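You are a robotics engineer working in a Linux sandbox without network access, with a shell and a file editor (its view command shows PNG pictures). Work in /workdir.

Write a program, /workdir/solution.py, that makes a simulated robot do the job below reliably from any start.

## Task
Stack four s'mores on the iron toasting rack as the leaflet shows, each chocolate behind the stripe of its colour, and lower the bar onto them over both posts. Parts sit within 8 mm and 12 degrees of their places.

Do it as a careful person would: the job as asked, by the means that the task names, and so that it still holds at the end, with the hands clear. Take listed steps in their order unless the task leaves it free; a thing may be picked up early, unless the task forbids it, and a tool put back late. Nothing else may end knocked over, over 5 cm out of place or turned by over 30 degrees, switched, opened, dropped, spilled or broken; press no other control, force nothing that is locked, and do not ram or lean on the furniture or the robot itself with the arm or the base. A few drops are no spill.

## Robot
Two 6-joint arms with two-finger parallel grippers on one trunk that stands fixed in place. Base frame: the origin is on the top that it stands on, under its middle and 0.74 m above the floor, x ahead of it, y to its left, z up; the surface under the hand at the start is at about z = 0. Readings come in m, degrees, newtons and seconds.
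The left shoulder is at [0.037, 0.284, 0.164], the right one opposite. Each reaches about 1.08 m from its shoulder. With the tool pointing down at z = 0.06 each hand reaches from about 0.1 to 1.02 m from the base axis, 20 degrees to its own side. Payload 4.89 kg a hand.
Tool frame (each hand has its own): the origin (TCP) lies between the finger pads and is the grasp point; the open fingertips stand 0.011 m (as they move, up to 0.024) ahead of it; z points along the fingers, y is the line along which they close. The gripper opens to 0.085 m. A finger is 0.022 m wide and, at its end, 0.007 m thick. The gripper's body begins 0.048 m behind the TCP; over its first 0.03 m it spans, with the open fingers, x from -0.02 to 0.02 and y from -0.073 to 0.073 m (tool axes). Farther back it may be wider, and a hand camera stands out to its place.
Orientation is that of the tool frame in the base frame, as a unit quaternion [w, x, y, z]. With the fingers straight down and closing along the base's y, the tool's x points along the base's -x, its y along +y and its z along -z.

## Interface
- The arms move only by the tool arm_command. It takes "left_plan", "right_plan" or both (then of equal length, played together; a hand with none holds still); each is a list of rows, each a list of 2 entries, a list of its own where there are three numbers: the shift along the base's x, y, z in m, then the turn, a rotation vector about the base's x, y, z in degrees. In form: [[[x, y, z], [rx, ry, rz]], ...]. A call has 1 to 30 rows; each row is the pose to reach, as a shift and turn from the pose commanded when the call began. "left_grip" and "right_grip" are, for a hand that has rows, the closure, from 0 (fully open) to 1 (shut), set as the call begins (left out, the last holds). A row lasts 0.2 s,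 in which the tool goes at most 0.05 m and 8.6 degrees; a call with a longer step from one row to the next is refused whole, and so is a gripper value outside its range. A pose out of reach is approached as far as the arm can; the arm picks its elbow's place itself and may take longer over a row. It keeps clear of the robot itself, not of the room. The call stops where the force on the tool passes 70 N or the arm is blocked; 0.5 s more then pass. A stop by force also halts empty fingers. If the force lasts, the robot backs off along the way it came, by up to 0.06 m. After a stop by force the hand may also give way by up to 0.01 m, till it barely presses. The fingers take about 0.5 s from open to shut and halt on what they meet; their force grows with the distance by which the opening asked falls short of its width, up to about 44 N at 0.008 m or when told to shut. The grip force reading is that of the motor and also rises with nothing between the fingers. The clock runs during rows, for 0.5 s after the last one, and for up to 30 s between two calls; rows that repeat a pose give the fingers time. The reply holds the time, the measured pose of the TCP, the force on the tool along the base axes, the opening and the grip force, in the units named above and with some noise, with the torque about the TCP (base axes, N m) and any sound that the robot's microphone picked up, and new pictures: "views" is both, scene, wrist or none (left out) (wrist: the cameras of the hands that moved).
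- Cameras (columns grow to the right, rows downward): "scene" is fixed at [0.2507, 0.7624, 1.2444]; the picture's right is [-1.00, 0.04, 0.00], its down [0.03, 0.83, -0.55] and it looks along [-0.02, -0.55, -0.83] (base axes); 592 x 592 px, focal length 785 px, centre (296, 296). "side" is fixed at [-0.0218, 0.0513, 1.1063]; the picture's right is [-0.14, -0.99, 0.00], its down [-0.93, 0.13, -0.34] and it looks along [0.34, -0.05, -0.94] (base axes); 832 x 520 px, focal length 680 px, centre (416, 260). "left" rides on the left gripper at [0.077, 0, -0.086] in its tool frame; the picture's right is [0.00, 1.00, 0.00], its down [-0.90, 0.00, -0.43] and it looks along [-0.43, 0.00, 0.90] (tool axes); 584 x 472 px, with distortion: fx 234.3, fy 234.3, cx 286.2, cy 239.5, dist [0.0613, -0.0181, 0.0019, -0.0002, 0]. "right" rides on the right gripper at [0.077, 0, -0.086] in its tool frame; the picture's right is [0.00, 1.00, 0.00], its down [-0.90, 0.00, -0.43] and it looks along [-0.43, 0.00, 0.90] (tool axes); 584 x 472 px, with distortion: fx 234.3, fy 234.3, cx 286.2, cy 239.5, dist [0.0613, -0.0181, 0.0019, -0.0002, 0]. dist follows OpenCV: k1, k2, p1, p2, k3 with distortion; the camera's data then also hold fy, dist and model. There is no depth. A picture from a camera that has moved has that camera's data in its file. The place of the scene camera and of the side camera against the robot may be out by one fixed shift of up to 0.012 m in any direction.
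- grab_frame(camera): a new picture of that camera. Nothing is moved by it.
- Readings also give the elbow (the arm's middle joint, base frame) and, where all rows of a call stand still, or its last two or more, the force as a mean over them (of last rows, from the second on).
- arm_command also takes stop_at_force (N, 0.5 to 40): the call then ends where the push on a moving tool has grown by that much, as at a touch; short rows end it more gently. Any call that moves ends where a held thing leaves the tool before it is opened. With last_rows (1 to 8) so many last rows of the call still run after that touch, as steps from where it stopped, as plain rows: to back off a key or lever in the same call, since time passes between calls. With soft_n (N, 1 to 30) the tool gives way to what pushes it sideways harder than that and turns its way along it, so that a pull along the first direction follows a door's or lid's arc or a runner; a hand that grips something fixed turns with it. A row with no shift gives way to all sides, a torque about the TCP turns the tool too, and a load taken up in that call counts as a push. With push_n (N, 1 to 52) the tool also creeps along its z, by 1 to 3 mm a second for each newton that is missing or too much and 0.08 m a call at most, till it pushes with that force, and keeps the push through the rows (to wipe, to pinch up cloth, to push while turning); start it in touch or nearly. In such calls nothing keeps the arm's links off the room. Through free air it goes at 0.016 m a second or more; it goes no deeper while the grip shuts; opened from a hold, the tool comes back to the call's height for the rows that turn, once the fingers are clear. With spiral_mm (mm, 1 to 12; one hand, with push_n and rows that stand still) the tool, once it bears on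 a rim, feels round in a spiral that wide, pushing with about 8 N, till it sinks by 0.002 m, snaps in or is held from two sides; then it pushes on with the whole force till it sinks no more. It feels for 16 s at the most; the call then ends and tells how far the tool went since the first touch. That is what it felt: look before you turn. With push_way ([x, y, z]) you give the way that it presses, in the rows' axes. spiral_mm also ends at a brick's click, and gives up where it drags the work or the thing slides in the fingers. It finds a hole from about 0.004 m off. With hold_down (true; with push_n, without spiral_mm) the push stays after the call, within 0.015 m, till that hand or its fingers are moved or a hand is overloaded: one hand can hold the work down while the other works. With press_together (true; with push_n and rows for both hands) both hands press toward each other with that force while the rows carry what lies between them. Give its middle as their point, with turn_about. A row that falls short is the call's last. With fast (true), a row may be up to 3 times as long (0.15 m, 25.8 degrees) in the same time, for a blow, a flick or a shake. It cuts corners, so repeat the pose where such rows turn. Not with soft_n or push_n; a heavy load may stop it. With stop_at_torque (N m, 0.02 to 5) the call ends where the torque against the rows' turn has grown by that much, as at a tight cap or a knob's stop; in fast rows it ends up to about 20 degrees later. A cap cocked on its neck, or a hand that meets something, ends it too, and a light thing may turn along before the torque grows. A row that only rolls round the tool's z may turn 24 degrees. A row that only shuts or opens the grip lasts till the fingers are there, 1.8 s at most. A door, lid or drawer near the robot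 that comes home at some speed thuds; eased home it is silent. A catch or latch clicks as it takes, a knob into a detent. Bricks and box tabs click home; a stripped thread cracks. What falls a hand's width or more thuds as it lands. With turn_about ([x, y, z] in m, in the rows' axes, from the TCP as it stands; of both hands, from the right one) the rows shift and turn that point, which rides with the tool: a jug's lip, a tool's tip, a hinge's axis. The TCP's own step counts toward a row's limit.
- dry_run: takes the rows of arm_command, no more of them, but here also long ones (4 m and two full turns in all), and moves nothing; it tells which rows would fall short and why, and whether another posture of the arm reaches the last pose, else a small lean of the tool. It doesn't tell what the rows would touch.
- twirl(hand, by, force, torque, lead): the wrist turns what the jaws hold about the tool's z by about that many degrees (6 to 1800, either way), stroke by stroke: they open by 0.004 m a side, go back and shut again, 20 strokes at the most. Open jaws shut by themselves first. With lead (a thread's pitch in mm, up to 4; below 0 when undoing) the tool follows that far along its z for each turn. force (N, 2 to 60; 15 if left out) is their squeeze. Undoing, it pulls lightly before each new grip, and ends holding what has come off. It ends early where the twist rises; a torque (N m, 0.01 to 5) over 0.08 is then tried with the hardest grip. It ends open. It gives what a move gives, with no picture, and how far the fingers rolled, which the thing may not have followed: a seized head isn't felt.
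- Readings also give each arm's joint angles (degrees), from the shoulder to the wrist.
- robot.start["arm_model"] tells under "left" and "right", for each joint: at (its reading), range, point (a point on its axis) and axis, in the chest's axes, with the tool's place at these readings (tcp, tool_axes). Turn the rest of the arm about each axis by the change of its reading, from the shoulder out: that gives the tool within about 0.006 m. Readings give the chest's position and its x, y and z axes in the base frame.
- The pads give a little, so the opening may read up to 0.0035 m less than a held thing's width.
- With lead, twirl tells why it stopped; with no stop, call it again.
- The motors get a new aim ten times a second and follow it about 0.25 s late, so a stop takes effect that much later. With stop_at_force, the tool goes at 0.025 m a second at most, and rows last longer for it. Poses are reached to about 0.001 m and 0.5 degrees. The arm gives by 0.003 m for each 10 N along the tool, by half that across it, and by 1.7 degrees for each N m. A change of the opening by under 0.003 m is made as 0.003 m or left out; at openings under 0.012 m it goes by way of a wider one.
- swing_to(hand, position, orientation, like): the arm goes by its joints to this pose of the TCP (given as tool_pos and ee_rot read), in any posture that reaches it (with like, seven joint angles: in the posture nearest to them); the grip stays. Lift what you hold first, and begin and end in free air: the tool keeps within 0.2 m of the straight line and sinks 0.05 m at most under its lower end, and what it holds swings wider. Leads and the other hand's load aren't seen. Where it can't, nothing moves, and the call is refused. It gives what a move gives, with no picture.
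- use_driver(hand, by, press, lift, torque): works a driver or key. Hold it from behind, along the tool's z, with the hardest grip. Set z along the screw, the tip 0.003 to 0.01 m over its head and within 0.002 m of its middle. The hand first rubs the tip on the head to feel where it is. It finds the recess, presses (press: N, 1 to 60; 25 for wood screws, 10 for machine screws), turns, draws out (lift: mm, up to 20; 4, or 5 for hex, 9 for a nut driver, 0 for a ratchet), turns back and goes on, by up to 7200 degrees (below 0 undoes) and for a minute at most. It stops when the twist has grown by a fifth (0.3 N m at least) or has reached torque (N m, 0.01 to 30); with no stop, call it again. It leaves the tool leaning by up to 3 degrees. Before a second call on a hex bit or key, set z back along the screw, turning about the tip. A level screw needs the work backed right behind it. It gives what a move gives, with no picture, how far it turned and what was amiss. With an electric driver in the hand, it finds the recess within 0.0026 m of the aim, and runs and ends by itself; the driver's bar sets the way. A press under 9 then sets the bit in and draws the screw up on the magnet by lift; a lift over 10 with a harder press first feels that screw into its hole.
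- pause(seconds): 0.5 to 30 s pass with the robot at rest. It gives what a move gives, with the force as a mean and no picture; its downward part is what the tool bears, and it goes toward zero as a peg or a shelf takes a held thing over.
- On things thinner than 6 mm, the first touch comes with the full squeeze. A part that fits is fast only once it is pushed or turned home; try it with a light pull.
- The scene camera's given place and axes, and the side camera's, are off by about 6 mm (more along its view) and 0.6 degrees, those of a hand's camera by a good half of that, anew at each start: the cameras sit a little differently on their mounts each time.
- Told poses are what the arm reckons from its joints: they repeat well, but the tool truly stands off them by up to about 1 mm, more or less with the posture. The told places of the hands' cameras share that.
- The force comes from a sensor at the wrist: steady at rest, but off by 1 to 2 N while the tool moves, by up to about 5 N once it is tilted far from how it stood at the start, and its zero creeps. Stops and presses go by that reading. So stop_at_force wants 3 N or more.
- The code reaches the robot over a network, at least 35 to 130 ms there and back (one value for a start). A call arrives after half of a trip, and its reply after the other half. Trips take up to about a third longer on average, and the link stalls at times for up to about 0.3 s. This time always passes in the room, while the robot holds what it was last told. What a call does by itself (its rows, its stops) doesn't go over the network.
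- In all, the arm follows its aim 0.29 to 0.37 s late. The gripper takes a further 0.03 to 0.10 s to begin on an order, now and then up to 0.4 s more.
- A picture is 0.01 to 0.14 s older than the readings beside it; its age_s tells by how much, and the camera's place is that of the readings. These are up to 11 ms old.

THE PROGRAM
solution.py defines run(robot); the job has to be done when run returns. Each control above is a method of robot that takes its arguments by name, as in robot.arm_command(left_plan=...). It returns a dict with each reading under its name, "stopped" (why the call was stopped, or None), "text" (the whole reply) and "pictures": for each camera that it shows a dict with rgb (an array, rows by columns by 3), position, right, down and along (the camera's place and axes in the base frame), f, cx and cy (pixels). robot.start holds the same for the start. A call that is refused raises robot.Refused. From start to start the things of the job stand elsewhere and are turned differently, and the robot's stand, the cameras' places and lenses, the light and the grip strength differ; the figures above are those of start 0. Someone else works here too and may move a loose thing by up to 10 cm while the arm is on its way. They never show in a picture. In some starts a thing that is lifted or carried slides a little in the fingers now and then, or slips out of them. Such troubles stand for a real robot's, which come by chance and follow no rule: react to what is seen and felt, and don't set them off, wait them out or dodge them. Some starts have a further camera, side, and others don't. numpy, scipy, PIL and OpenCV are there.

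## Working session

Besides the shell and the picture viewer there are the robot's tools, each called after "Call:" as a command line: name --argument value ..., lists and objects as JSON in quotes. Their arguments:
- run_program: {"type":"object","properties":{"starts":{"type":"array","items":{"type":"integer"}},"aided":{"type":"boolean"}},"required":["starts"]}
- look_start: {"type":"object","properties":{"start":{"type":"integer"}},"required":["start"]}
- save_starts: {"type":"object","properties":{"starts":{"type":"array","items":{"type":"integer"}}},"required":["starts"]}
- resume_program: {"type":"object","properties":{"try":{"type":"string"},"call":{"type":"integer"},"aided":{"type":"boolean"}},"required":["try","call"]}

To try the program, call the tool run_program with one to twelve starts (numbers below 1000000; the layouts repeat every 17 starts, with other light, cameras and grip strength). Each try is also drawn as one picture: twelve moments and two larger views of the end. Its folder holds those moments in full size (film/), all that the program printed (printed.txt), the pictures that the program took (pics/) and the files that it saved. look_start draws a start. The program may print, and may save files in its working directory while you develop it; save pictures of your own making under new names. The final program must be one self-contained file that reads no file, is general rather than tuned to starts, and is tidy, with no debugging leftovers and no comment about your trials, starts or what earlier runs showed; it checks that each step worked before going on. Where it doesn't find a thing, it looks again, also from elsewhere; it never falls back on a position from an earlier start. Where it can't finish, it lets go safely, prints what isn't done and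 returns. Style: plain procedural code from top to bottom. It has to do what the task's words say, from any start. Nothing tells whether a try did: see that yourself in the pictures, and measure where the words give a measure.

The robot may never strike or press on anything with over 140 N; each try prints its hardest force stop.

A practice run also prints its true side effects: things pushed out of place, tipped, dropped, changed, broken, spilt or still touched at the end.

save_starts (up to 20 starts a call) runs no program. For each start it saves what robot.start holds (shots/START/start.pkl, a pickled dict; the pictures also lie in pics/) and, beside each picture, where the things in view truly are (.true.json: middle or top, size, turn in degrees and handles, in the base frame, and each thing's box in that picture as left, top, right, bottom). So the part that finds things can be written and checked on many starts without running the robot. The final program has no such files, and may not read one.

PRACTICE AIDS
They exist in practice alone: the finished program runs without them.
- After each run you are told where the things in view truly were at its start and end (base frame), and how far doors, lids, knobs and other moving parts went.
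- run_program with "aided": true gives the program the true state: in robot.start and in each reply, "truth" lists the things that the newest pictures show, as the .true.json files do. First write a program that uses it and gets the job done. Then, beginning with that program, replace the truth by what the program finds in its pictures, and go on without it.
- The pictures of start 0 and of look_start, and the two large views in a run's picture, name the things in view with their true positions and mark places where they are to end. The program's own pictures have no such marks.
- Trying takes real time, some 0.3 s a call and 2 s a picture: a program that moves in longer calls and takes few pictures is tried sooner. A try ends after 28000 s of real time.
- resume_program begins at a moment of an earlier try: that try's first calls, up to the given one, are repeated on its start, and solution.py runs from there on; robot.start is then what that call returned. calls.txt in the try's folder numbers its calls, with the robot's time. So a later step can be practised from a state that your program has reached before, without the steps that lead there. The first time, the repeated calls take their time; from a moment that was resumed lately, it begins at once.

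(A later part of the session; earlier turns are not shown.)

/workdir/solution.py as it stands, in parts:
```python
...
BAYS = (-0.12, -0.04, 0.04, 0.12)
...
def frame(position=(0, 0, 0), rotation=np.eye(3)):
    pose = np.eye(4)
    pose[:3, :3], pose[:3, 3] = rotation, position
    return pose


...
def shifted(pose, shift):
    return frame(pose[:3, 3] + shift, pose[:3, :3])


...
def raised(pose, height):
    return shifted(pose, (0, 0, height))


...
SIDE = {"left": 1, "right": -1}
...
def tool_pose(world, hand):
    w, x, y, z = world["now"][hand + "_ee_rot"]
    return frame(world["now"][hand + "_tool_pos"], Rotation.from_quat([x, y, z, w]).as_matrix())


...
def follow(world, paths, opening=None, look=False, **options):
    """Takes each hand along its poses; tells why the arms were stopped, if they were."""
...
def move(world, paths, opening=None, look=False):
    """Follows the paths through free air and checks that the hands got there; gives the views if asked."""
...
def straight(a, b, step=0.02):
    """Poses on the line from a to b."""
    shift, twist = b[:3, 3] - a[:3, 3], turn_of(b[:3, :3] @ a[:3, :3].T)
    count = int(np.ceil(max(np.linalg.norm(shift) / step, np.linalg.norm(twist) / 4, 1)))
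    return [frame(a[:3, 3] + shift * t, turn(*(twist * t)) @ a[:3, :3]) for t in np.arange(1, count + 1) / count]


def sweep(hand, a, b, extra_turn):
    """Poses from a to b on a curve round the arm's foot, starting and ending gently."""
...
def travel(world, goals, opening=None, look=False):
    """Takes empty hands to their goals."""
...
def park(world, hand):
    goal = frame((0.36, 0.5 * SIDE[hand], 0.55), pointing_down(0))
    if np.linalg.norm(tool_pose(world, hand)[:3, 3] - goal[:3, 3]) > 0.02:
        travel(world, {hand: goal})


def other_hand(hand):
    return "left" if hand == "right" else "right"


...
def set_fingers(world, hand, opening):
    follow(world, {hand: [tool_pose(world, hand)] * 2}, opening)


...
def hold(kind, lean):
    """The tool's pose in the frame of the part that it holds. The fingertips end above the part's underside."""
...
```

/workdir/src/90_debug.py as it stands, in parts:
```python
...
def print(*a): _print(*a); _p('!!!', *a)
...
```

Call:
run_program --starts '[51,52,55,56,57,59,62,63,66,67]' --aided true

```text
start 51: the program ran to its end; ended at 62 s after 34 calls; force stops 0; side effects: none; picture: runs/009_start51/film.png
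truly, at the start (base frame, m): iron toasting rack middle [0.254, -0.007, 0.038], turned -90.0 degrees; graham cracker middle [0.341, 0.271, 0.018], turned -92.0 degrees; graham cracker middle [0.338, 0.362, 0.018], turned -94.0 degrees; graham cracker middle [0.26, 0.283, 0.018], turned -88.0 degrees; graham cracker middle [0.261, 0.372, 0.018], turned -94.0 degrees; graham cracker middle [0.34, -0.267, 0.018], turned -84.0 degrees; graham cracker middle [0.337, -0.372, 0.018], turned -88.0 degrees; graham cracker middle [0.253, -0.28, 0.018], turned -93.0 degrees; graham cracker middle [0.255, -0.362, 0.018], turned -88.0 degrees; milk chocolate square middle [0.435, 0.12, 0.019], turned -90.0 degrees; white chocolate square middle [0.432, 0.28, 0.019], turned -89.0 degrees; milk chocolate square middle [0.435, 0.193, 0.019], turned -90.0 degrees; white chocolate square middle [0.433, 0.336, 0.019], turned -87.0 degrees; marshmallow middle [0.158, -0.08, 0.015], turned 146.0 degrees; marshmallow middle [0.438, -0.06, 0.015], turned -95.0 degrees; marshmallow middle [0.53, -0.433, 0.015], turned 53.0 degrees
truly, at the end (base frame, m): iron toasting rack middle [0.254, -0.007, 0.038], turned -90.0 degrees; graham cracker middle [0.341, 0.271, 0.018], turned -92.0 degrees; graham cracker middle [0.338, 0.362, 0.018], turned -94.0 degrees; graham cracker middle [0.26, 0.283, 0.018], turned -88.0 degrees; graham cracker middle [0.261, 0.372, 0.018], turned -94.0 degrees; graham cracker middle [0.34, -0.267, 0.018], turned -84.0 degrees; graham cracker middle [0.337, -0.372, 0.018], turned -88.0 degrees; graham cracker middle [0.253, -0.28, 0.018], turned -93.0 degrees; graham cracker middle [0.255, -0.362, 0.018], turned -88.0 degrees; milk chocolate square middle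 [0.435, 0.12, 0.019], turned -90.0 degrees; white chocolate square middle [0.432, 0.28, 0.019], turned -89.0 degrees; milk chocolate square middle [0.435, 0.193, 0.019], turned -90.0 degrees; white chocolate square middle [0.433, 0.336, 0.019], turned -87.0 degrees; marshmallow middle [0.158, -0.08, 0.015], turned 146.0 degrees; marshmallow middle [0.437, -0.062, 0.015], turned -101.0 degrees; marshmallow middle [0.53, -0.433, 0.015], turned 53.0 degrees
/workdir/runs/009_start51
PLAN (0.028,)
28.7/1.5 up 2.2  z [0.045] | 28.1/2.4 up 2.0  | 28.7/2.0 up 1.6  | 28.7/1.8 up 1.9  | 28.4/1.6 up 1.3  | 28.7/0.9 up 1.1  z [0.046]

start 52: the program ran to its end; ended at 123 s after 67 calls; force stops 0; side effects: none; picture: runs/009_start52/film.png
truly, at the start (base frame, m): iron toasting rack middle [0.229, -0.001, 0.038], turned -103.0 degrees; graham cracker middle [0.341, 0.273, 0.018], turned -99.0 degrees; graham cracker middle [0.341, 0.359, 0.018], turned -89.0 degrees; graham cracker middle [0.248, 0.282, 0.018], turned -93.0 degrees; graham cracker middle [0.26, 0.37, 0.018], turned -89.0 degrees; graham cracker middle [0.341, -0.271, 0.018], turned -92.0 degrees; graham cracker middle [0.348, -0.35, 0.018], turned -88.0 degrees; graham cracker middle [0.253, -0.271, 0.018], turned -88.0 degrees; graham cracker middle [0.271, -0.366, 0.018], turned -96.0 degrees; milk chocolate square middle [0.435, 0.121, 0.019], turned -90.0 degrees; white chocolate square middle [0.435, 0.267, 0.019], turned -90.0 degrees; milk chocolate square middle [0.437, 0.201, 0.019], turned -86.0 degrees; white chocolate square middle [0.436, 0.329, 0.019], turned -87.0 degrees; marshmallow middle [0.451, 0.042, 0.015], turned -178.0 degrees; marshmallow middle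 [0.442, -0.47, 0.015], turned -35.0 degrees; marshmallow middle [0.457, -0.046, 0.015], turned -160.0 degrees
truly, at the end (base frame, m): iron toasting rack middle [0.229, -0.001, 0.038], turned -103.0 degrees; graham cracker middle [0.341, 0.273, 0.018], turned -99.0 degrees; graham cracker middle [0.341, 0.359, 0.018], turned -89.0 degrees; graham cracker middle [0.248, 0.282, 0.018], turned -93.0 degrees; graham cracker middle [0.26, 0.37, 0.018], turned -89.0 degrees; graham cracker middle [0.341, -0.271, 0.018], turned -92.0 degrees; graham cracker middle [0.348, -0.35, 0.018], turned -88.0 degrees; graham cracker middle [0.253, -0.271, 0.018], turned -88.0 degrees; milk chocolate square middle [0.435, 0.121, 0.019], turned -90.0 degrees; white chocolate square middle [0.435, 0.267, 0.019], turned -90.0 degrees; milk chocolate square middle [0.437, 0.201, 0.019], turned -86.0 degrees; white chocolate square middle [0.436, 0.329, 0.019], turned -87.0 degrees; marshmallow middle [0.452, 0.041, 0.015], turned -169.0 degrees; marshmallow middle [0.44, -0.472, 0.015], turned -33.0 degrees; marshmallow middle [0.457, -0.046, 0.015], turned -160.0 degrees; marshmallow middle [0.439, -0.268, 0.023], turned 49.0 degrees
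/workdir/runs/009_start52
PLAN (0.028,)
28.2/2.7 up 3.3  z [0.043] | 28.8/2.0 up 2.0  | 28.8/1.8 up 1.3  | 28.5/1.9 up 1.9  | 28.8/1.4 up 1.4  | 28.5/2.0 up 1.4  z [0.044]
28.8/1.7 up 1.5  z [0.045] | 28.5/2.5 up 1.9  | 28.8/1.8 up 1.2  | 28.8/1.7 up 1.8  | 28.5/1.6 up 1.8  | 28.8/1.8 up 1.5  z [0.045]

start 55: the program ran to its end; ended at 139 s after 90 calls; force stops 0; side effects: none; picture: runs/009_start55/film.png
truly, at the start (base frame, m): iron toasting rack middle [0.27, 0.1, 0.038], turned -90.0 degrees; graham cracker middle [0.338, 0.365, 0.018], turned -96.0 degrees; graham cracker middle [0.338, 0.446, 0.018], turned -91.0 degrees; graham cracker middle [0.262, 0.366, 0.018], turned -86.0 degrees; graham cracker middle [0.253, 0.459, 0.018], turned -91.0 degrees; graham cracker middle [0.343, -0.185, 0.018], turned -93.0 degrees; graham cracker middle [0.341, -0.262, 0.018], turned -95.0 degrees; graham cracker middle [0.258, -0.165, 0.018], turned -84.0 degrees; graham cracker middle [0.248, -0.258, 0.018], turned -98.0 degrees; milk chocolate square middle [0.435, 0.22, 0.019], turned -90.0 degrees; white chocolate square middle [0.435, 0.367, 0.019], turned -90.0 degrees; milk chocolate square middle [0.434, 0.298, 0.019], turned -85.0 degrees; white chocolate square middle [0.438, 0.432, 0.019], turned -91.0 degrees; marshmallow middle [0.427, 0.069, 0.015], turned 0.0 degrees; marshmallow middle [0.18, -0.033, 0.015], turned 34.0 degrees; marshmallow middle [0.479, 0.094, 0.015], turned -25.0 degrees
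truly, at the end (base frame, m): iron toasting rack middle [0.27, 0.1, 0.038], turned -90.0 degrees; graham cracker middle [0.338, 0.365, 0.018], turned -96.0 degrees; graham cracker middle [0.338, 0.446, 0.018], turned -91.0 degrees; graham cracker middle [0.262, 0.366, 0.018], turned -86.0 degrees; graham cracker middle [0.253, 0.459, 0.018], turned -91.0 degrees; graham cracker middle [0.343, -0.185, 0.018], turned -93.0 degrees; graham cracker middle [0.341, -0.262, 0.018], turned -95.0 degrees; graham cracker middle [0.258, -0.165, 0.018], turned -84.0 degrees; graham cracker middle [0.248, -0.258, 0.018], turned -98.0 degrees; milk chocolate square middle [0.435, 0.22, 0.019], turned -90.0 degrees; white chocolate square middle [0.435, 0.367, 0.019], turned -90.0 degrees; milk chocolate square middle [0.434, 0.298, 0.019], turned -85.0 degrees; white chocolate square middle [0.438, 0.432, 0.019], turned -91.0 degrees; marshmallow middle [0.427, 0.068, 0.015], turned -1.0 degrees; marshmallow middle [0.18, -0.033, 0.015], turned 34.0 degrees; marshmallow middle [0.479, 0.093, 0.015], turned -26.0 degrees
/workdir/runs/009_start55
PLAN (0.034, 0.031, 0.028)
34.0/0.1 31.2/0.5 28.4/2.9 up 2.6  z [0.044] | 34.0/0.1 31.2/0.5 28.4/2.5 up 2.3  | 34.0/0.1 31.2/0.7 28.8/2.3 up 2.0  | 33.5/0.1 30.8/0.6 28.8/1.5 up 1.5  | 34.4/0.1 31.6/0.2 28.8/2.6 up 2.2  | 34.4/0.1 31.6/0.3 28.4/2.0 up 2.6  z [0.044]
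34.0/0.0 31.6/0.9 28.4/2.3 up 2.2  z [0.044] | 34.0/0.0 31.2/0.7 28.4/2.4 up 2.4  | 34.0/0.1 31.2/0.4 28.4/2.4 up 2.6  | 34.0/0.0 31.2/0.0 28.8/1.9 up 1.4  | 33.5/0.1 31.2/0.4 28.8/2.0 up 1.4  | 34.4/0.0 32.0/0.4 28.8/2.4 up 2.0  z [0.045]

start 56: the program ran to its end; ended at 139 s after 90 calls; force stops 0; side effects: sm puff1 broken; picture: runs/009_start56/film.png
truly, at the start (base frame, m): iron toasting rack middle [0.167, 0.051, 0.038], turned -105.0 degrees; graham cracker middle [0.339, 0.331, 0.018], turned -92.0 degrees; graham cracker middle [0.342, 0.408, 0.018], turned -87.0 degrees; graham cracker middle [0.253, 0.321, 0.018], turned -88.0 degrees; graham cracker middle [0.251, 0.409, 0.018], turned -97.0 degrees; graham cracker middle [0.347, -0.232, 0.018], turned -95.0 degrees; graham cracker middle [0.341, -0.309, 0.018], turned -89.0 degrees; graham cracker middle [0.247, -0.227, 0.018], turned -83.0 degrees; graham cracker middle [0.246, -0.306, 0.018], turned -94.0 degrees; milk chocolate square middle [0.435, 0.171, 0.019], turned -90.0 degrees; white chocolate square middle [0.435, 0.317, 0.019], turned -90.0 degrees; milk chocolate square middle [0.435, 0.244, 0.019], turned -90.0 degrees; white chocolate square middle [0.435, 0.39, 0.019], turned -90.0 degrees; marshmallow middle [0.448, -0.219, 0.023], turned -20.0 degrees; marshmallow middle [0.497, -0.023, 0.015], turned 50.0 degrees; marshmallow middle [0.455, 0.063, 0.015], turned 36.0 degrees
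truly, at the end (base frame, m): iron toasting rack middle [0.167, 0.051, 0.038], turned -105.0 degrees; graham cracker middle [0.339, 0.331, 0.018], turned -92.0 degrees; graham cracker middle [0.342, 0.408, 0.018], turned -87.0 degrees; graham cracker middle [0.253, 0.321, 0.018], turned -88.0 degrees; graham cracker middle [0.251, 0.409, 0.018], turned -97.0 degrees; graham cracker middle [0.347, -0.232, 0.018], turned -95.0 degrees; graham cracker middle [0.341, -0.309, 0.018], turned -89.0 degrees; graham cracker middle [0.247, -0.227, 0.018], turned -83.0 degrees; graham cracker middle [0.246, -0.306, 0.018], turned -94.0 degrees; milk chocolate square middle [0.435, 0.171, 0.019], turned -90.0 degrees; white chocolate square middle [0.435, 0.317, 0.019], turned -90.0 degrees; milk chocolate square middle [0.435, 0.244, 0.019], turned -90.0 degrees; white chocolate square middle [0.435, 0.39, 0.019], turned -90.0 degrees; marshmallow middle [0.446, -0.22, 0.023], turned -16.0 degrees; marshmallow middle [0.497, -0.024, 0.015], turned 56.0 degrees; marshmallow middle [0.455, 0.063, 0.015], turned 36.0 degrees
/workdir/runs/009_start56
PLAN (0.035, 0.032, 0.029)
34.7/0.0 31.9/0.5 29.5/1.5 up 1.4  z [0.053] | 35.3/0.1 32.5/0.0 29.5/2.1 up 1.4  | 35.3/0.1 32.5/0.1 27.9/2.5 up 2.7  | 34.7/0.0 31.9/0.3 29.1/1.0 up 1.5  | 35.3/0.0 31.9/0.0 29.1/1.6 up 1.5  | 34.7/0.1 31.9/0.2 29.1/1.3 up 1.3  z [0.053]
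35.3/0.0 31.9/0.0 29.5/0.7 up 1.3  z [0.045] | 35.7/0.2 32.5/0.1 27.3/4.0 up 3.9  | 34.7/0.0 31.9/0.0 29.1/1.8 up 1.7  | 35.3/0.0 31.9/0.1 29.1/0.0 up 0.0  | 35.3/0.0 32.5/0.0 29.1/0.0 up 0.1  | 35.3/0.1 32.5/0.0 29.1/0.0 up 0.1  z [0.015]

start 57: the program ran to its end; ended at 58 s after 34 calls; force stops 0; side effects: none; picture: runs/009_start57/film.png
truly, at the start (base frame, m): iron toasting rack middle [0.266, 0.096, 0.038], turned -91.0 degrees; graham cracker middle [0.339, 0.362, 0.018], turned -87.0 degrees; graham cracker middle [0.347, 0.452, 0.018], turned -93.0 degrees; graham cracker middle [0.262, 0.364, 0.018], turned -80.0 degrees; graham cracker middle [0.255, 0.46, 0.018], turned -90.0 degrees; graham cracker middle [0.336, -0.162, 0.018], turned -84.0 degrees; graham cracker middle [0.334, -0.24, 0.018], turned -93.0 degrees; graham cracker middle [0.254, -0.173, 0.018], turned -86.0 degrees; graham cracker middle [0.255, -0.267, 0.018], turned -98.0 degrees; milk chocolate square middle [0.435, 0.22, 0.019], turned -90.0 degrees; white chocolate square middle [0.435, 0.367, 0.019], turned -90.0 degrees; milk chocolate square middle [0.435, 0.294, 0.019], turned -90.0 degrees; white chocolate square middle [0.435, 0.44, 0.019], turned -90.0 degrees; marshmallow middle [0.17, 0.054, 0.015], turned -43.0 degrees; marshmallow middle [0.426, 0.109, 0.015], turned -178.0 degrees; marshmallow middle [0.56, -0.164, 0.015], turned 5.0 degrees
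truly, at the end (base frame, m): iron toasting rack middle [0.266, 0.096, 0.038], turned -91.0 degrees; graham cracker middle [0.339, 0.362, 0.018], turned -87.0 degrees; graham cracker middle [0.347, 0.452, 0.018], turned -93.0 degrees; graham cracker middle [0.262, 0.364, 0.018], turned -80.0 degrees; graham cracker middle [0.255, 0.46, 0.018], turned -90.0 degrees; graham cracker middle [0.336, -0.162, 0.018], turned -84.0 degrees; graham cracker middle [0.334, -0.24, 0.018], turned -93.0 degrees; graham cracker middle [0.254, -0.173, 0.018], turned -86.0 degrees; graham cracker middle [0.255, -0.267, 0.018], turned -98.0 degrees; milk chocolate square middle [0.435, 0.22, 0.019], turned -90.0 degrees; white chocolate square middle [0.435, 0.367, 0.019], turned -90.0 degrees; milk chocolate square middle [0.435, 0.294, 0.019], turned -90.0 degrees; white chocolate square middle [0.435, 0.44, 0.019], turned -90.0 degrees; marshmallow middle [0.17, 0.054, 0.015], turned -43.0 degrees; marshmallow middle [0.426, 0.108, 0.015], turned -176.0 degrees; marshmallow middle [0.56, -0.164, 0.015], turned 5.0 degrees
/workdir/runs/009_start57
PLAN (0.029,)
29.3/1.7 up 1.6  z [0.044] | 29.5/1.2 up 1.2  | 29.3/1.2 up 1.1  | 29.5/0.8 up 1.1  | 29.3/1.4 up 1.5  | 29.5/1.2 up 1.1  z [0.045]

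start 59: the program ran to its end; ended at 139 s after 90 calls; force stops 0; side effects: none; picture: runs/009_start59/film.png
truly, at the start (base frame, m): iron toasting rack middle [0.274, -0.017, 0.038], turned -90.0 degrees; graham cracker middle [0.335, 0.285, 0.018], turned -89.0 degrees; graham cracker middle [0.336, 0.359, 0.018], turned -91.0 degrees; graham cracker middle [0.261, 0.258, 0.018], turned -87.0 degrees; graham cracker middle [0.248, 0.358, 0.018], turned -95.0 degrees; graham cracker middle [0.341, -0.271, 0.018], turned -92.0 degrees; graham cracker middle [0.337, -0.356, 0.018], turned -82.0 degrees; graham cracker middle [0.256, -0.263, 0.018], turned -97.0 degrees; graham cracker middle [0.253, -0.364, 0.018], turned -99.0 degrees; milk chocolate square middle [0.435, 0.12, 0.019], turned -90.0 degrees; white chocolate square middle [0.438, 0.259, 0.019], turned -94.0 degrees; milk chocolate square middle [0.437, 0.197, 0.019], turned -90.0 degrees; white chocolate square middle [0.435, 0.34, 0.019], turned -90.0 degrees; marshmallow middle [0.127, -0.133, 0.015], turned -29.0 degrees; marshmallow middle [0.45, -0.144, 0.023], turned 14.0 degrees; marshmallow middle [0.37, -0.454, 0.015], turned 86.0 degrees
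truly, at the end (base frame, m): iron toasting rack middle [0.274, -0.017, 0.038], turned -90.0 degrees; graham cracker middle [0.335, 0.285, 0.018], turned -89.0 degrees; graham cracker middle [0.336, 0.359, 0.018], turned -91.0 degrees; graham cracker middle [0.261, 0.258, 0.018], turned -87.0 degrees; graham cracker middle [0.248, 0.358, 0.018], turned -95.0 degrees; graham cracker middle [0.341, -0.271, 0.018], turned -92.0 degrees; graham cracker middle [0.337, -0.356, 0.018], turned -82.0 degrees; graham cracker middle [0.256, -0.263, 0.018], turned -97.0 degrees; graham cracker middle [0.253, -0.364, 0.018], turned -99.0 degrees; milk chocolate square middle [0.435, 0.12, 0.019], turned -90.0 degrees; white chocolate square middle [0.438, 0.259, 0.019], turned -94.0 degrees; milk chocolate square middle [0.437, 0.197, 0.019], turned -90.0 degrees; white chocolate square middle [0.435, 0.34, 0.019], turned -90.0 degrees; marshmallow middle [0.127, -0.133, 0.015], turned -29.0 degrees; marshmallow middle [0.449, -0.146, 0.023], turned 11.0 degrees; marshmallow middle [0.372, -0.456, 0.015], turned 79.0 degrees
/workdir/runs/009_start59
PLAN (0.034, 0.031, 0.028)
34.4/0.1 31.6/0.5 27.3/4.1 up 3.7  z [0.052] | 34.1/0.2 31.3/0.7 28.8/0.1 up 0.5  | 33.5/0.0 30.7/0.1 27.9/1.2 up 0.5  | 34.1/0.1 31.3/0.0 26.7/2.7 up 1.9  | 33.5/0.0 30.7/0.0 27.9/0.7 up 0.9  | 34.1/0.1 30.7/0.0 27.9/0.0 up 1.2  z [0.054]
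34.4/0.0 31.6/0.8 27.3/3.5 up 3.1  z [0.045] | 34.1/0.0 31.3/0.5 30.4/0.1 up 1.2  | 34.1/0.0 30.7/0.0 27.6/1.7 up 1.9  | 34.4/0.1 31.6/0.0 27.6/2.2 up 1.7  | 34.4/0.0 31.3/0.1 28.5/0.1 up 1.2  | 33.5/0.0 30.7/0.1 27.9/1.2 up 0.9  z [0.045]

start 62: the program ran to its end; ended at 120 s after 67 calls; force stops 0; side effects: none; picture: runs/009_start62/film.png
truly, at the start (base frame, m): iron toasting rack middle [0.226, 0.019, 0.038], turned -94.0 degrees; graham cracker middle [0.341, 0.271, 0.018], turned -92.0 degrees; graham cracker middle [0.34, 0.371, 0.018], turned -85.0 degrees; graham cracker middle [0.262, 0.271, 0.018], turned -80.0 degrees; graham cracker middle [0.25, 0.369, 0.018], turned -99.0 degrees; graham cracker middle [0.345, -0.264, 0.018], turned -92.0 degrees; graham cracker middle [0.337, -0.365, 0.018], turned -102.0 degrees; graham cracker middle [0.263, -0.262, 0.018], turned -93.0 degrees; graham cracker middle [0.253, -0.359, 0.018], turned -91.0 degrees; milk chocolate square middle [0.436, 0.126, 0.019], turned -87.0 degrees; white chocolate square middle [0.433, 0.254, 0.019], turned -87.0 degrees; milk chocolate square middle [0.435, 0.193, 0.019], turned -90.0 degrees; white chocolate square middle [0.438, 0.333, 0.019], turned -95.0 degrees; marshmallow middle [0.491, -0.05, 0.015], turned 29.0 degrees; marshmallow middle [0.432, 0.038, 0.015], turned 130.0 degrees; marshmallow middle [0.434, -0.164, 0.023], turned -119.0 degrees
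truly, at the end (base frame, m): iron toasting rack middle [0.226, 0.019, 0.038], turned -94.0 degrees; graham cracker middle [0.341, 0.271, 0.018], turned -92.0 degrees; graham cracker middle [0.34, 0.371, 0.018], turned -85.0 degrees; graham cracker middle [0.262, 0.271, 0.018], turned -80.0 degrees; graham cracker middle [0.25, 0.369, 0.018], turned -99.0 degrees; graham cracker middle [0.345, -0.264, 0.018], turned -92.0 degrees; graham cracker middle [0.337, -0.365, 0.018], turned -102.0 degrees; graham cracker middle [0.263, -0.262, 0.018], turned -93.0 degrees; graham cracker middle [0.253, -0.359, 0.018], turned -91.0 degrees; milk chocolate square middle [0.436, 0.126, 0.019], turned -87.0 degrees; white chocolate square middle [0.433, 0.254, 0.019], turned -87.0 degrees; milk chocolate square middle [0.435, 0.193, 0.019], turned -90.0 degrees; white chocolate square middle [0.438, 0.333, 0.019], turned -95.0 degrees; marshmallow middle [0.489, -0.052, 0.015], turned 34.0 degrees; marshmallow middle [0.433, 0.037, 0.015], turned 125.0 degrees; marshmallow middle [0.434, -0.164, 0.023], turned -119.0 degrees
/workdir/runs/009_start62
PLAN (0.03,)
30.1/0.1 up 0.8  z [0.044] | 30.8/0.5 up 0.8  | 30.4/0.1 up 0.1  | 30.4/0.0 up 0.2  | 30.4/0.1 up 0.1  | 30.4/0.0 up 0.0  z [0.015]
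30.4/1.1 up 0.7  z [0.046] | 30.4/0.1 up 0.9  | 30.1/1.0 up 0.6  | 30.4/0.7 up 0.7  | 30.4/0.9 up 1.0  | 30.8/0.5 up 0.9  z [0.045]

start 63: the program ran to its end; ended at 151 s after 91 calls; force stops 0; side effects: sm puff1 broken; sm puff2 broken; picture: runs/009_start63/film.png
truly, at the start (base frame, m): iron toasting rack middle [0.271, -0.002, 0.038], turned -91.0 degrees; graham cracker middle [0.334, 0.263, 0.018], turned -102.0 degrees; graham cracker middle [0.339, 0.351, 0.018], turned -88.0 degrees; graham cracker middle [0.246, 0.276, 0.018], turned -86.0 degrees; graham cracker middle [0.253, 0.359, 0.018], turned -91.0 degrees; graham cracker middle [0.337, -0.26, 0.018], turned -94.0 degrees; graham cracker middle [0.34, -0.338, 0.018], turned -86.0 degrees; graham cracker middle [0.253, -0.275, 0.018], turned -85.0 degrees; graham cracker middle [0.256, -0.36, 0.018], turned -84.0 degrees; milk chocolate square middle [0.435, 0.12, 0.019], turned -90.0 degrees; white chocolate square middle [0.435, 0.267, 0.019], turned -90.0 degrees; milk chocolate square middle [0.433, 0.183, 0.019], turned -93.0 degrees; white chocolate square middle [0.433, 0.324, 0.019], turned -87.0 degrees; marshmallow middle [0.148, -0.018, 0.015], turned -73.0 degrees; marshmallow middle [0.441, -0.1, 0.023], turned 8.0 degrees; marshmallow middle [0.469, 0.038, 0.015], turned -144.0 degrees
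truly, at the end (base frame, m): iron toasting rack middle [0.271, -0.002, 0.038], turned -91.0 degrees; graham cracker middle [0.334, 0.263, 0.018], turned -102.0 degrees; graham cracker middle [0.339, 0.351, 0.018], turned -88.0 degrees; graham cracker middle [0.246, 0.276, 0.018], turned -86.0 degrees; graham cracker middle [0.253, 0.359, 0.018], turned -91.0 degrees; graham cracker middle [0.337, -0.26, 0.018], turned -94.0 degrees; graham cracker middle [0.34, -0.338, 0.018], turned -86.0 degrees; graham cracker middle [0.253, -0.275, 0.018], turned -85.0 degrees; graham cracker middle [0.256, -0.36, 0.018], turned -84.0 degrees; milk chocolate square middle [0.435, 0.12, 0.019], turned -90.0 degrees; white chocolate square middle [0.435, 0.267, 0.019], turned -90.0 degrees; milk chocolate square middle [0.433, 0.183, 0.019], turned -93.0 degrees; white chocolate square middle [0.433, 0.324, 0.019], turned -87.0 degrees; marshmallow middle [0.148, -0.018, 0.015], turned -73.0 degrees; marshmallow middle [0.442, -0.102, 0.023], turned 12.0 degrees; marshmallow middle [0.47, 0.037, 0.015], turned -146.0 degrees
/workdir/runs/009_start63
PLAN (0.034, 0.031, 0.028)
34.3/0.0 31.6/0.8 28.1/0.1 up 0.7  z [0.053] | 34.0/0.0 31.3/0.1 28.4/0.3 up 0.7  | 34.3/0.0 31.3/0.1 28.4/0.3 up 0.7  | 34.3/0.0 31.6/0.1 28.7/0.8 up 0.2  | 34.3/0.1 31.6/0.1 28.1/1.2 up 0.4  | 33.7/0.0 30.8/0.0 28.1/0.5 up 0.4  z [0.054]
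33.7/0.1 31.3/0.7 28.1/0.1 up 0.1  z [0.015] | 34.0/0.0 31.3/0.1 28.1/0.1 up 0.0  | 34.0/0.1 31.3/0.1 28.1/0.1 up 0.1  | 34.0/0.0 31.3/0.0 28.1/0.0 up 0.0  | 34.0/0.0 31.3/0.0 28.1/0.2 up 0.0  | 34.0/0.0 31.3/0.1 28.1/0.2 up 0.1  z [0.015]

start 66: the program ran to its end; ended at 76 s after 46 calls; force stops 0; side effects: none; picture: runs/009_start66/film.png
truly, at the start (base frame, m): iron toasting rack middle [0.221, -0.007, 0.038], turned -99.0 degrees; graham cracker middle [0.345, 0.279, 0.018], turned -95.0 degrees; graham cracker middle [0.332, 0.366, 0.018], turned -87.0 degrees; graham cracker middle [0.257, 0.275, 0.018], turned -82.0 degrees; graham cracker middle [0.247, 0.358, 0.018], turned -94.0 degrees; graham cracker middle [0.34, -0.273, 0.018], turned -89.0 degrees; graham cracker middle [0.341, -0.359, 0.018], turned -89.0 degrees; graham cracker middle [0.247, -0.282, 0.018], turned -86.0 degrees; graham cracker middle [0.251, -0.362, 0.018], turned -90.0 degrees; milk chocolate square middle [0.435, 0.12, 0.019], turned -90.0 degrees; white chocolate square middle [0.437, 0.271, 0.019], turned -95.0 degrees; milk chocolate square middle [0.435, 0.193, 0.019], turned -90.0 degrees; white chocolate square middle [0.433, 0.331, 0.019], turned -86.0 degrees; marshmallow middle [0.46, -0.021, 0.015], turned -20.0 degrees; marshmallow middle [0.512, -0.286, 0.015], turned 91.0 degrees; marshmallow middle [0.205, -0.473, 0.015], turned -43.0 degrees
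truly, at the end (base frame, m): iron toasting rack middle [0.221, -0.007, 0.038], turned -99.0 degrees; graham cracker middle [0.345, 0.279, 0.018], turned -95.0 degrees; graham cracker middle [0.332, 0.366, 0.018], turned -87.0 degrees; graham cracker middle [0.257, 0.275, 0.018], turned -82.0 degrees; graham cracker middle [0.247, 0.358, 0.018], turned -94.0 degrees; graham cracker middle [0.34, -0.273, 0.018], turned -89.0 degrees; graham cracker middle [0.341, -0.359, 0.018], turned -89.0 degrees; graham cracker middle [0.247, -0.282, 0.018], turned -86.0 degrees; graham cracker middle [0.251, -0.362, 0.018], turned -90.0 degrees; milk chocolate square middle [0.435, 0.12, 0.019], turned -90.0 degrees; white chocolate square middle [0.437, 0.271, 0.019], turned -95.0 degrees; milk chocolate square middle [0.435, 0.193, 0.019], turned -90.0 degrees; white chocolate square middle [0.433, 0.331, 0.019], turned -86.0 degrees; marshmallow middle [0.459, -0.023, 0.015], turned -11.0 degrees; marshmallow middle [0.512, -0.286, 0.015], turned 91.0 degrees; marshmallow middle [0.205, -0.473, 0.015], turned -43.0 degrees
/workdir/runs/009_start66
PLAN (0.033, 0.03, 0.027)
33.6/0.0 30.4/0.7 28.3/1.2 up 0.1  z [0.015] | 33.6/0.0 30.4/0.1 27.3/2.0 up 1.7  | 32.9/0.1 30.1/0.0 28.0/1.0 up 0.8  | 32.9/0.1 29.7/0.1 27.6/1.4 up 0.7  | 33.3/0.1 30.4/0.2 28.0/2.0 up 1.2  | 32.9/0.0 29.7/0.1 27.3/1.7 up 1.7  z [0.045]

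start 67: the program ran to its end; ended at 62 s after 34 calls; force stops 0; side effects: none; picture: runs/009_start67/film.png
truly, at the start (base frame, m): iron toasting rack middle [0.277, -0.016, 0.038], turned -88.0 degrees; graham cracker middle [0.344, 0.262, 0.018], turned -93.0 degrees; graham cracker middle [0.336, 0.365, 0.018], turned -87.0 degrees; graham cracker middle [0.262, 0.266, 0.018], turned -86.0 degrees; graham cracker middle [0.252, 0.345, 0.018], turned -86.0 degrees; graham cracker middle [0.341, -0.271, 0.018], turned -92.0 degrees; graham cracker middle [0.341, -0.356, 0.018], turned -83.0 degrees; graham cracker middle [0.255, -0.277, 0.018], turned -87.0 degrees; graham cracker middle [0.252, -0.363, 0.018], turned -87.0 degrees; milk chocolate square middle [0.435, 0.12, 0.019], turned -90.0 degrees; white chocolate square middle [0.436, 0.253, 0.019], turned -84.0 degrees; milk chocolate square middle [0.435, 0.193, 0.019], turned -90.0 degrees; white chocolate square middle [0.435, 0.34, 0.019], turned -90.0 degrees; marshmallow middle [0.128, -0.071, 0.015], turned -124.0 degrees; marshmallow middle [0.43, -0.029, 0.015], turned 33.0 degrees; marshmallow middle [0.527, -0.05, 0.015], turned -118.0 degrees
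truly, at the end (base frame, m): iron toasting rack middle [0.277, -0.016, 0.038], turned -88.0 degrees; graham cracker middle [0.344, 0.262, 0.018], turned -93.0 degrees; graham cracker middle [0.336, 0.365, 0.018], turned -87.0 degrees; graham cracker middle [0.262, 0.266, 0.018], turned -86.0 degrees; graham cracker middle [0.252, 0.345, 0.018], turned -86.0 degrees; graham cracker middle [0.341, -0.271, 0.018], turned -92.0 degrees; graham cracker middle [0.341, -0.356, 0.018], turned -83.0 degrees; graham cracker middle [0.255, -0.277, 0.018], turned -87.0 degrees; graham cracker middle [0.252, -0.363, 0.018], turned -87.0 degrees; milk chocolate square middle [0.435, 0.12, 0.019], turned -90.0 degrees; white chocolate square middle [0.436, 0.253, 0.019], turned -84.0 degrees; milk chocolate square middle [0.435, 0.193, 0.019], turned -90.0 degrees; white chocolate square middle [0.435, 0.34, 0.019], turned -90.0 degrees; marshmallow middle [0.128, -0.071, 0.015], turned -124.0 degrees; marshmallow middle [0.429, -0.03, 0.015], turned 34.0 degrees; marshmallow middle [0.527, -0.05, 0.015], turned -118.0 degrees
/workdir/runs/009_start67
PLAN (0.029,)
29.1/1.5 up 0.5  z [0.045] | 30.1/1.6 up 1.2  | 29.1/1.2 up 1.1  | 29.6/1.0 up 0.9  | 28.5/2.4 up 2.4  | 29.6/1.1 up 1.1  z [0.046]
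```

```bash
cd /workdir && cat > exp/puff.py <<'EOF'

def run(robot):
    world = {"robot": robot, "now": dict(robot.start), "mounts": {}, "refused": [], "hand": "left", "held": None,
             "rack": None, "bar": None, "leaflet": None, "loose": [], "stacks": [[] for _ in BAYS]}
    puffs = [t for t in robot.start["truth"] if "marsh" in t["name"] and t["tilt"] < 2 and 0.3 < t["centre"][0] < 0.5]
    for hand in SIDE: park(world, hand)
    for t in puffs[:2]:
        c = np.array(t["centre"]); hand = "left" if c[1] > 0 else "right"
        park(world, other_hand(hand))
        out = []
        travel(world, {hand: raised(frame(c) @ hold("marshmallow", 0), 0.04)}, 0.044)
        for k in range(16):
            tool = frame(c + (0, (1.3e-3, -1.3e-3)[k % 2] * (k > 0), 0)) @ hold("marshmallow", 0)
            move(world, {hand: straight(tool_pose(world, hand), tool, 0.01)})
            set_fingers(world, hand, 0.029)
            s = f"{world['now'][hand + '_grip_width']*1e3:.1f}/{world['now'][hand + '_grasp_force']}"
            if k in (0, 15):
                up = raised(tool, 0.1); far = shifted(up, (-0.1, -0.2 * SIDE[hand], 0))
                st = follow(world, {hand: straight(tool, up) + sweep(hand, up, far, 0) + sweep(hand, far, up, 0) + [up] * 2}, look=True)
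                s += f" {st or ''} rel " + str([((np.array(u["centre"]) - c - (0, 0, 0.1)) * 1e3).round() for u in world["now"]["truth"] if "marsh" in u["name"] and np.hypot(*(np.array(u["centre"]) - c)[:2]) < 0.02])
                move(world, {hand: straight(tool_pose(world, hand), raised(tool, 0.0005), 0.01)})
            set_fingers(world, hand, 0.044)
            c[:2] = tool[:2, 3]
            out.append(s)
        print(" ".join(out))
        move(world, {hand: straight(tool, raised(tool, 0.06))})
EOF
cat src/0*.py src/[1-5]*.py exp/puff.py > solution.py && python3 -m py_compile solution.py
```

```text
(no output)
```

Call:
run_program --starts '[56,59,63,44]' --aided true

```text
start 56: the program ran to its end; ended at 187 s after 110 calls; force stops 0; side effects: sm puff0 broken; picture: runs/010_start56/film.png
truly, at the start (base frame, m): iron toasting rack middle [0.167, 0.051, 0.038], turned -105.0 degrees; graham cracker middle [0.339, 0.331, 0.018], turned -92.0 degrees; graham cracker middle [0.342, 0.408, 0.018], turned -87.0 degrees; graham cracker middle [0.253, 0.321, 0.018], turned -88.0 degrees; graham cracker middle [0.251, 0.409, 0.018], turned -97.0 degrees; graham cracker middle [0.347, -0.232, 0.018], turned -95.0 degrees; graham cracker middle [0.341, -0.309, 0.018], turned -89.0 degrees; graham cracker middle [0.247, -0.227, 0.018], turned -83.0 degrees; graham cracker middle [0.246, -0.306, 0.018], turned -94.0 degrees; milk chocolate square middle [0.435, 0.171, 0.019], turned -90.0 degrees; white chocolate square middle [0.435, 0.317, 0.019], turned -90.0 degrees; milk chocolate square middle [0.435, 0.244, 0.019], turned -90.0 degrees; white chocolate square middle [0.435, 0.39, 0.019], turned -90.0 degrees; marshmallow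 middle [0.448, -0.219, 0.023], turned -20.0 degrees; marshmallow middle [0.497, -0.023, 0.015], turned 50.0 degrees; marshmallow middle [0.455, 0.063, 0.015], turned 36.0 degrees
truly, at the end (base frame, m): iron toasting rack middle [0.167, 0.051, 0.038], turned -105.0 degrees; graham cracker middle [0.339, 0.331, 0.018], turned -92.0 degrees; graham cracker middle [0.342, 0.408, 0.018], turned -87.0 degrees; graham cracker middle [0.253, 0.321, 0.018], turned -88.0 degrees; graham cracker middle [0.251, 0.409, 0.018], turned -97.0 degrees; graham cracker middle [0.347, -0.232, 0.018], turned -95.0 degrees; graham cracker middle [0.341, -0.309, 0.018], turned -89.0 degrees; graham cracker middle [0.247, -0.227, 0.018], turned -83.0 degrees; graham cracker middle [0.246, -0.306, 0.018], turned -94.0 degrees; milk chocolate square middle [0.435, 0.171, 0.019], turned -90.0 degrees; white chocolate square middle [0.435, 0.317, 0.019], turned -90.0 degrees; milk chocolate square middle [0.435, 0.244, 0.019], turned -90.0 degrees; white chocolate square middle [0.435, 0.39, 0.019], turned -90.0 degrees; marshmallow middle [0.449, -0.22, 0.023], turned -12.0 degrees; marshmallow middle [0.496, -0.024, 0.015], turned 56.0 degrees; marshmallow middle [0.455, 0.063, 0.015], turned 36.0 degrees
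29.5/1.6  rel [array([ 1.,  0., -1.])] 28.8/0.1 28.8/0.4 28.8/0.5 28.8/0.2 28.8/0.1 28.8/0.0 28.8/0.0 28.8/0.1 28.8/0.0 28.8/0.0 28.8/0.0 28.8/0.0 28.8/0.1 28.8/0.1 28.8/0.0  rel [array([   1.,   -1., -100.])]
29.5/1.6  rel [array([0., 0., 0.])] 29.5/1.0 29.5/0.7 29.5/1.1 28.8/0.7 29.1/1.4 29.1/0.5 29.5/0.8 29.5/0.7 28.8/0.5 29.1/1.3 29.1/1.3 29.5/0.8 29.1/1.0 29.1/0.2 29.5/0.8  rel [array([-2., -1.,  1.])]

start 59: the program ran to its end; ended at 192 s after 110 calls; force stops 0; side effects: none; picture: runs/010_start59/film.png
truly, at the start (base frame, m): iron toasting rack middle [0.274, -0.017, 0.038], turned -90.0 degrees; graham cracker middle [0.335, 0.285, 0.018], turned -89.0 degrees; graham cracker middle [0.336, 0.359, 0.018], turned -91.0 degrees; graham cracker middle [0.261, 0.258, 0.018], turned -87.0 degrees; graham cracker middle [0.248, 0.358, 0.018], turned -95.0 degrees; graham cracker middle [0.341, -0.271, 0.018], turned -92.0 degrees; graham cracker middle [0.337, -0.356, 0.018], turned -82.0 degrees; graham cracker middle [0.256, -0.263, 0.018], turned -97.0 degrees; graham cracker middle [0.253, -0.364, 0.018], turned -99.0 degrees; milk chocolate square middle [0.435, 0.12, 0.019], turned -90.0 degrees; white chocolate square middle [0.438, 0.259, 0.019], turned -94.0 degrees; milk chocolate square middle [0.437, 0.197, 0.019], turned -90.0 degrees; white chocolate square middle [0.435, 0.34, 0.019], turned -90.0 degrees; marshmallow middle [0.127, -0.133, 0.015], turned -29.0 degrees; marshmallow middle [0.45, -0.144, 0.023], turned 14.0 degrees; marshmallow middle [0.37, -0.454, 0.015], turned 86.0 degrees
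truly, at the end (base frame, m): iron toasting rack middle [0.274, -0.017, 0.038], turned -90.0 degrees; graham cracker middle [0.335, 0.285, 0.018], turned -89.0 degrees; graham cracker middle [0.336, 0.359, 0.018], turned -91.0 degrees; graham cracker middle [0.261, 0.258, 0.018], turned -87.0 degrees; graham cracker middle [0.248, 0.358, 0.018], turned -95.0 degrees; graham cracker middle [0.341, -0.271, 0.018], turned -92.0 degrees; graham cracker middle [0.337, -0.356, 0.018], turned -82.0 degrees; graham cracker middle [0.256, -0.263, 0.018], turned -97.0 degrees; graham cracker middle [0.253, -0.364, 0.018], turned -99.0 degrees; milk chocolate square middle [0.435, 0.12, 0.019], turned -90.0 degrees; white chocolate square middle [0.438, 0.259, 0.019], turned -94.0 degrees; milk chocolate square middle [0.437, 0.197, 0.019], turned -90.0 degrees; white chocolate square middle [0.435, 0.34, 0.019], turned -90.0 degrees; marshmallow middle [0.127, -0.133, 0.015], turned -29.0 degrees; marshmallow middle [0.45, -0.146, 0.023], turned 12.0 degrees; marshmallow middle [0.371, -0.455, 0.015], turned 79.0 degrees
28.8/2.1  rel [array([-1.,  0., -1.])] 29.1/1.5 28.8/1.8 29.1/1.5 28.8/1.0 29.1/1.5 28.8/1.2 28.5/2.2 28.8/1.4 29.1/1.5 28.8/1.7 28.8/1.7 28.8/1.7 28.5/1.9 28.8/1.8 28.8/1.3  rel [array([-1., -2., -1.])]
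29.1/1.4  rel [array([ 1.,  0., -1.])] 28.8/1.6 29.1/2.3 28.8/1.7 29.1/1.4 28.8/1.8 29.1/0.8 28.8/2.1 29.1/1.0 28.5/1.1 28.5/2.2 28.8/2.0 28.8/1.2 28.8/1.3 28.8/1.3 28.8/1.1  rel [array([ 0., -1.,  0.])]

start 63: the program ran to its end; ended at 206 s after 111 calls; force stops 0; side effects: none; picture: runs/010_start63/film.png
truly, at the start (base frame, m): iron toasting rack middle [0.271, -0.002, 0.038], turned -91.0 degrees; graham cracker middle [0.334, 0.263, 0.018], turned -102.0 degrees; graham cracker middle [0.339, 0.351, 0.018], turned -88.0 degrees; graham cracker middle [0.246, 0.276, 0.018], turned -86.0 degrees; graham cracker middle [0.253, 0.359, 0.018], turned -91.0 degrees; graham cracker middle [0.337, -0.26, 0.018], turned -94.0 degrees; graham cracker middle [0.34, -0.338, 0.018], turned -86.0 degrees; graham cracker middle [0.253, -0.275, 0.018], turned -85.0 degrees; graham cracker middle [0.256, -0.36, 0.018], turned -84.0 degrees; milk chocolate square middle [0.435, 0.12, 0.019], turned -90.0 degrees; white chocolate square middle [0.435, 0.267, 0.019], turned -90.0 degrees; milk chocolate square middle [0.433, 0.183, 0.019], turned -93.0 degrees; white chocolate square middle [0.433, 0.324, 0.019], turned -87.0 degrees; marshmallow middle [0.148, -0.018, 0.015], turned -73.0 degrees; marshmallow middle [0.441, -0.1, 0.023], turned 8.0 degrees; marshmallow middle [0.469, 0.038, 0.015], turned -144.0 degrees
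truly, at the end (base frame, m): iron toasting rack middle [0.271, -0.002, 0.038], turned -91.0 degrees; graham cracker middle [0.334, 0.263, 0.018], turned -102.0 degrees; graham cracker middle [0.339, 0.351, 0.018], turned -88.0 degrees; graham cracker middle [0.246, 0.276, 0.018], turned -86.0 degrees; graham cracker middle [0.253, 0.359, 0.018], turned -91.0 degrees; graham cracker middle [0.337, -0.26, 0.018], turned -94.0 degrees; graham cracker middle [0.34, -0.338, 0.018], turned -86.0 degrees; graham cracker middle [0.253, -0.275, 0.018], turned -85.0 degrees; graham cracker middle [0.256, -0.36, 0.018], turned -84.0 degrees; milk chocolate square middle [0.435, 0.12, 0.019], turned -90.0 degrees; white chocolate square middle [0.435, 0.267, 0.019], turned -90.0 degrees; milk chocolate square middle [0.433, 0.183, 0.019], turned -93.0 degrees; white chocolate square middle [0.433, 0.324, 0.019], turned -87.0 degrees; marshmallow middle [0.148, -0.018, 0.015], turned -73.0 degrees; marshmallow middle [0.441, -0.101, 0.023], turned 11.0 degrees; marshmallow middle [0.468, 0.037, 0.015], turned -146.0 degrees
28.1/2.3  rel [array([ 0.,  0., -1.])] 29.2/1.5 28.4/1.4 28.7/2.2 28.4/2.3 28.4/2.3 28.1/2.4 29.2/1.4 28.4/2.4 28.4/1.7 28.4/1.6 28.4/1.4 28.1/2.6 29.2/1.4 28.4/2.1 28.4/2.2  rel [array([ 0., -2.,  0.])]
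28.4/1.9  rel [array([ 0.,  0., -1.])] 28.4/1.8 28.4/2.0 28.4/1.9 28.4/1.7 28.4/1.8 28.4/2.3 28.4/2.0 28.4/2.1 28.4/1.6 28.4/2.0 28.4/1.6 28.4/1.9 28.1/2.4 29.2/1.2 28.1/1.7  rel [array([ 0., -1.,  0.])]

start 44: the program ran to its end; ended at 202 s after 111 calls; force stops 0; side effects: sm puff1 broken; picture: runs/010_start44/film.png
truly, at the start (base frame, m): iron toasting rack middle [0.226, 0.043, 0.038], turned -90.0 degrees; graham cracker middle [0.295, 0.328, 0.018], turned -92.0 degrees; graham cracker middle [0.296, 0.416, 0.018], turned -95.0 degrees; graham cracker middle [0.201, 0.329, 0.018], turned -97.0 degrees; graham cracker middle [0.203, 0.409, 0.018], turned -91.0 degrees; graham cracker middle [0.293, -0.222, 0.018], turned -83.0 degrees; graham cracker middle [0.29, -0.301, 0.018], turned -81.0 degrees; graham cracker middle [0.199, -0.213, 0.018], turned -85.0 degrees; graham cracker middle [0.206, -0.306, 0.018], turned -94.0 degrees; milk chocolate square middle [0.385, 0.171, 0.019], turned -90.0 degrees; white chocolate square middle [0.385, 0.317, 0.019], turned -90.0 degrees; milk chocolate square middle [0.385, 0.244, 0.019], turned -90.0 degrees; white chocolate square middle [0.388, 0.38, 0.019], turned -89.0 degrees; marshmallow middle [0.133, -0.05, 0.015], turned 167.0 degrees; marshmallow middle [0.363, -0.291, 0.023], turned -31.0 degrees; marshmallow middle [0.394, 0.052, 0.015], turned 76.0 degrees
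truly, at the end (base frame, m): iron toasting rack middle [0.226, 0.043, 0.038], turned -90.0 degrees; graham cracker middle [0.295, 0.328, 0.018], turned -92.0 degrees; graham cracker middle [0.296, 0.416, 0.018], turned -95.0 degrees; graham cracker middle [0.201, 0.329, 0.018], turned -97.0 degrees; graham cracker middle [0.203, 0.409, 0.018], turned -91.0 degrees; graham cracker middle [0.293, -0.222, 0.018], turned -83.0 degrees; graham cracker middle [0.29, -0.301, 0.018], turned -81.0 degrees; graham cracker middle [0.199, -0.213, 0.018], turned -85.0 degrees; graham cracker middle [0.206, -0.306, 0.018], turned -94.0 degrees; milk chocolate square middle [0.385, 0.171, 0.019], turned -90.0 degrees; white chocolate square middle [0.385, 0.317, 0.019], turned -90.0 degrees; milk chocolate square middle [0.385, 0.244, 0.019], turned -90.0 degrees; white chocolate square middle [0.388, 0.38, 0.019], turned -89.0 degrees; marshmallow middle [0.133, -0.05, 0.015], turned 167.0 degrees; marshmallow middle [0.363, -0.292, 0.023], turned -34.0 degrees; marshmallow middle [0.395, 0.05, 0.015], turned 79.0 degrees
29.3/2.1  rel [array([0., 0., 0.])] 29.6/1.3 27.0/3.9 29.3/0.8 29.3/0.8 30.0/0.0 29.3/0.8 29.3/0.4 29.3/0.2 29.3/0.0 29.3/0.0 29.3/0.1 29.3/0.1 29.3/0.2 29.3/0.0 29.3/0.1  rel [array([  -1.,   -1., -100.])]
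27.4/3.7  rel [array([ 0., -1., -1.])] 29.3/1.5 29.6/0.9 29.6/1.4 29.3/1.5 29.3/1.2 27.0/4.0 29.3/1.6 29.3/1.2 27.0/3.7 29.3/0.9 29.3/1.0 29.6/1.0 27.0/3.8 29.3/1.1 29.6/1.2  rel [array([ 0., -2., -1.])]
```

```bash
cd /workdir && head -12 runs/010_start44/calls.txt | cut -c1-250; python3 - <<'EOF'
import re
for s in (44,56,63):
    L=open(f'/workdir/runs/010_start{s}/calls.txt').read().splitlines()
    print(s,len(L))
    print(L[20][:400])
EOF
```

```text
1 4.0 s arm_command
2 9.0 s arm_command
3 14.4 s arm_command
4 16.7 s arm_command
5 18.4 s arm_command
6 24.6 s arm_command
7 27.8 s arm_command
8 29.1 s arm_command
9 30.6 s arm_command
10 32.0 s arm_command
11 33.4 s arm_command
12 34.7 s arm_command
44 111
21 47.0 s arm_command
56 110
21 46.2 s arm_command
63 111
21 47.8 s arm_command
```

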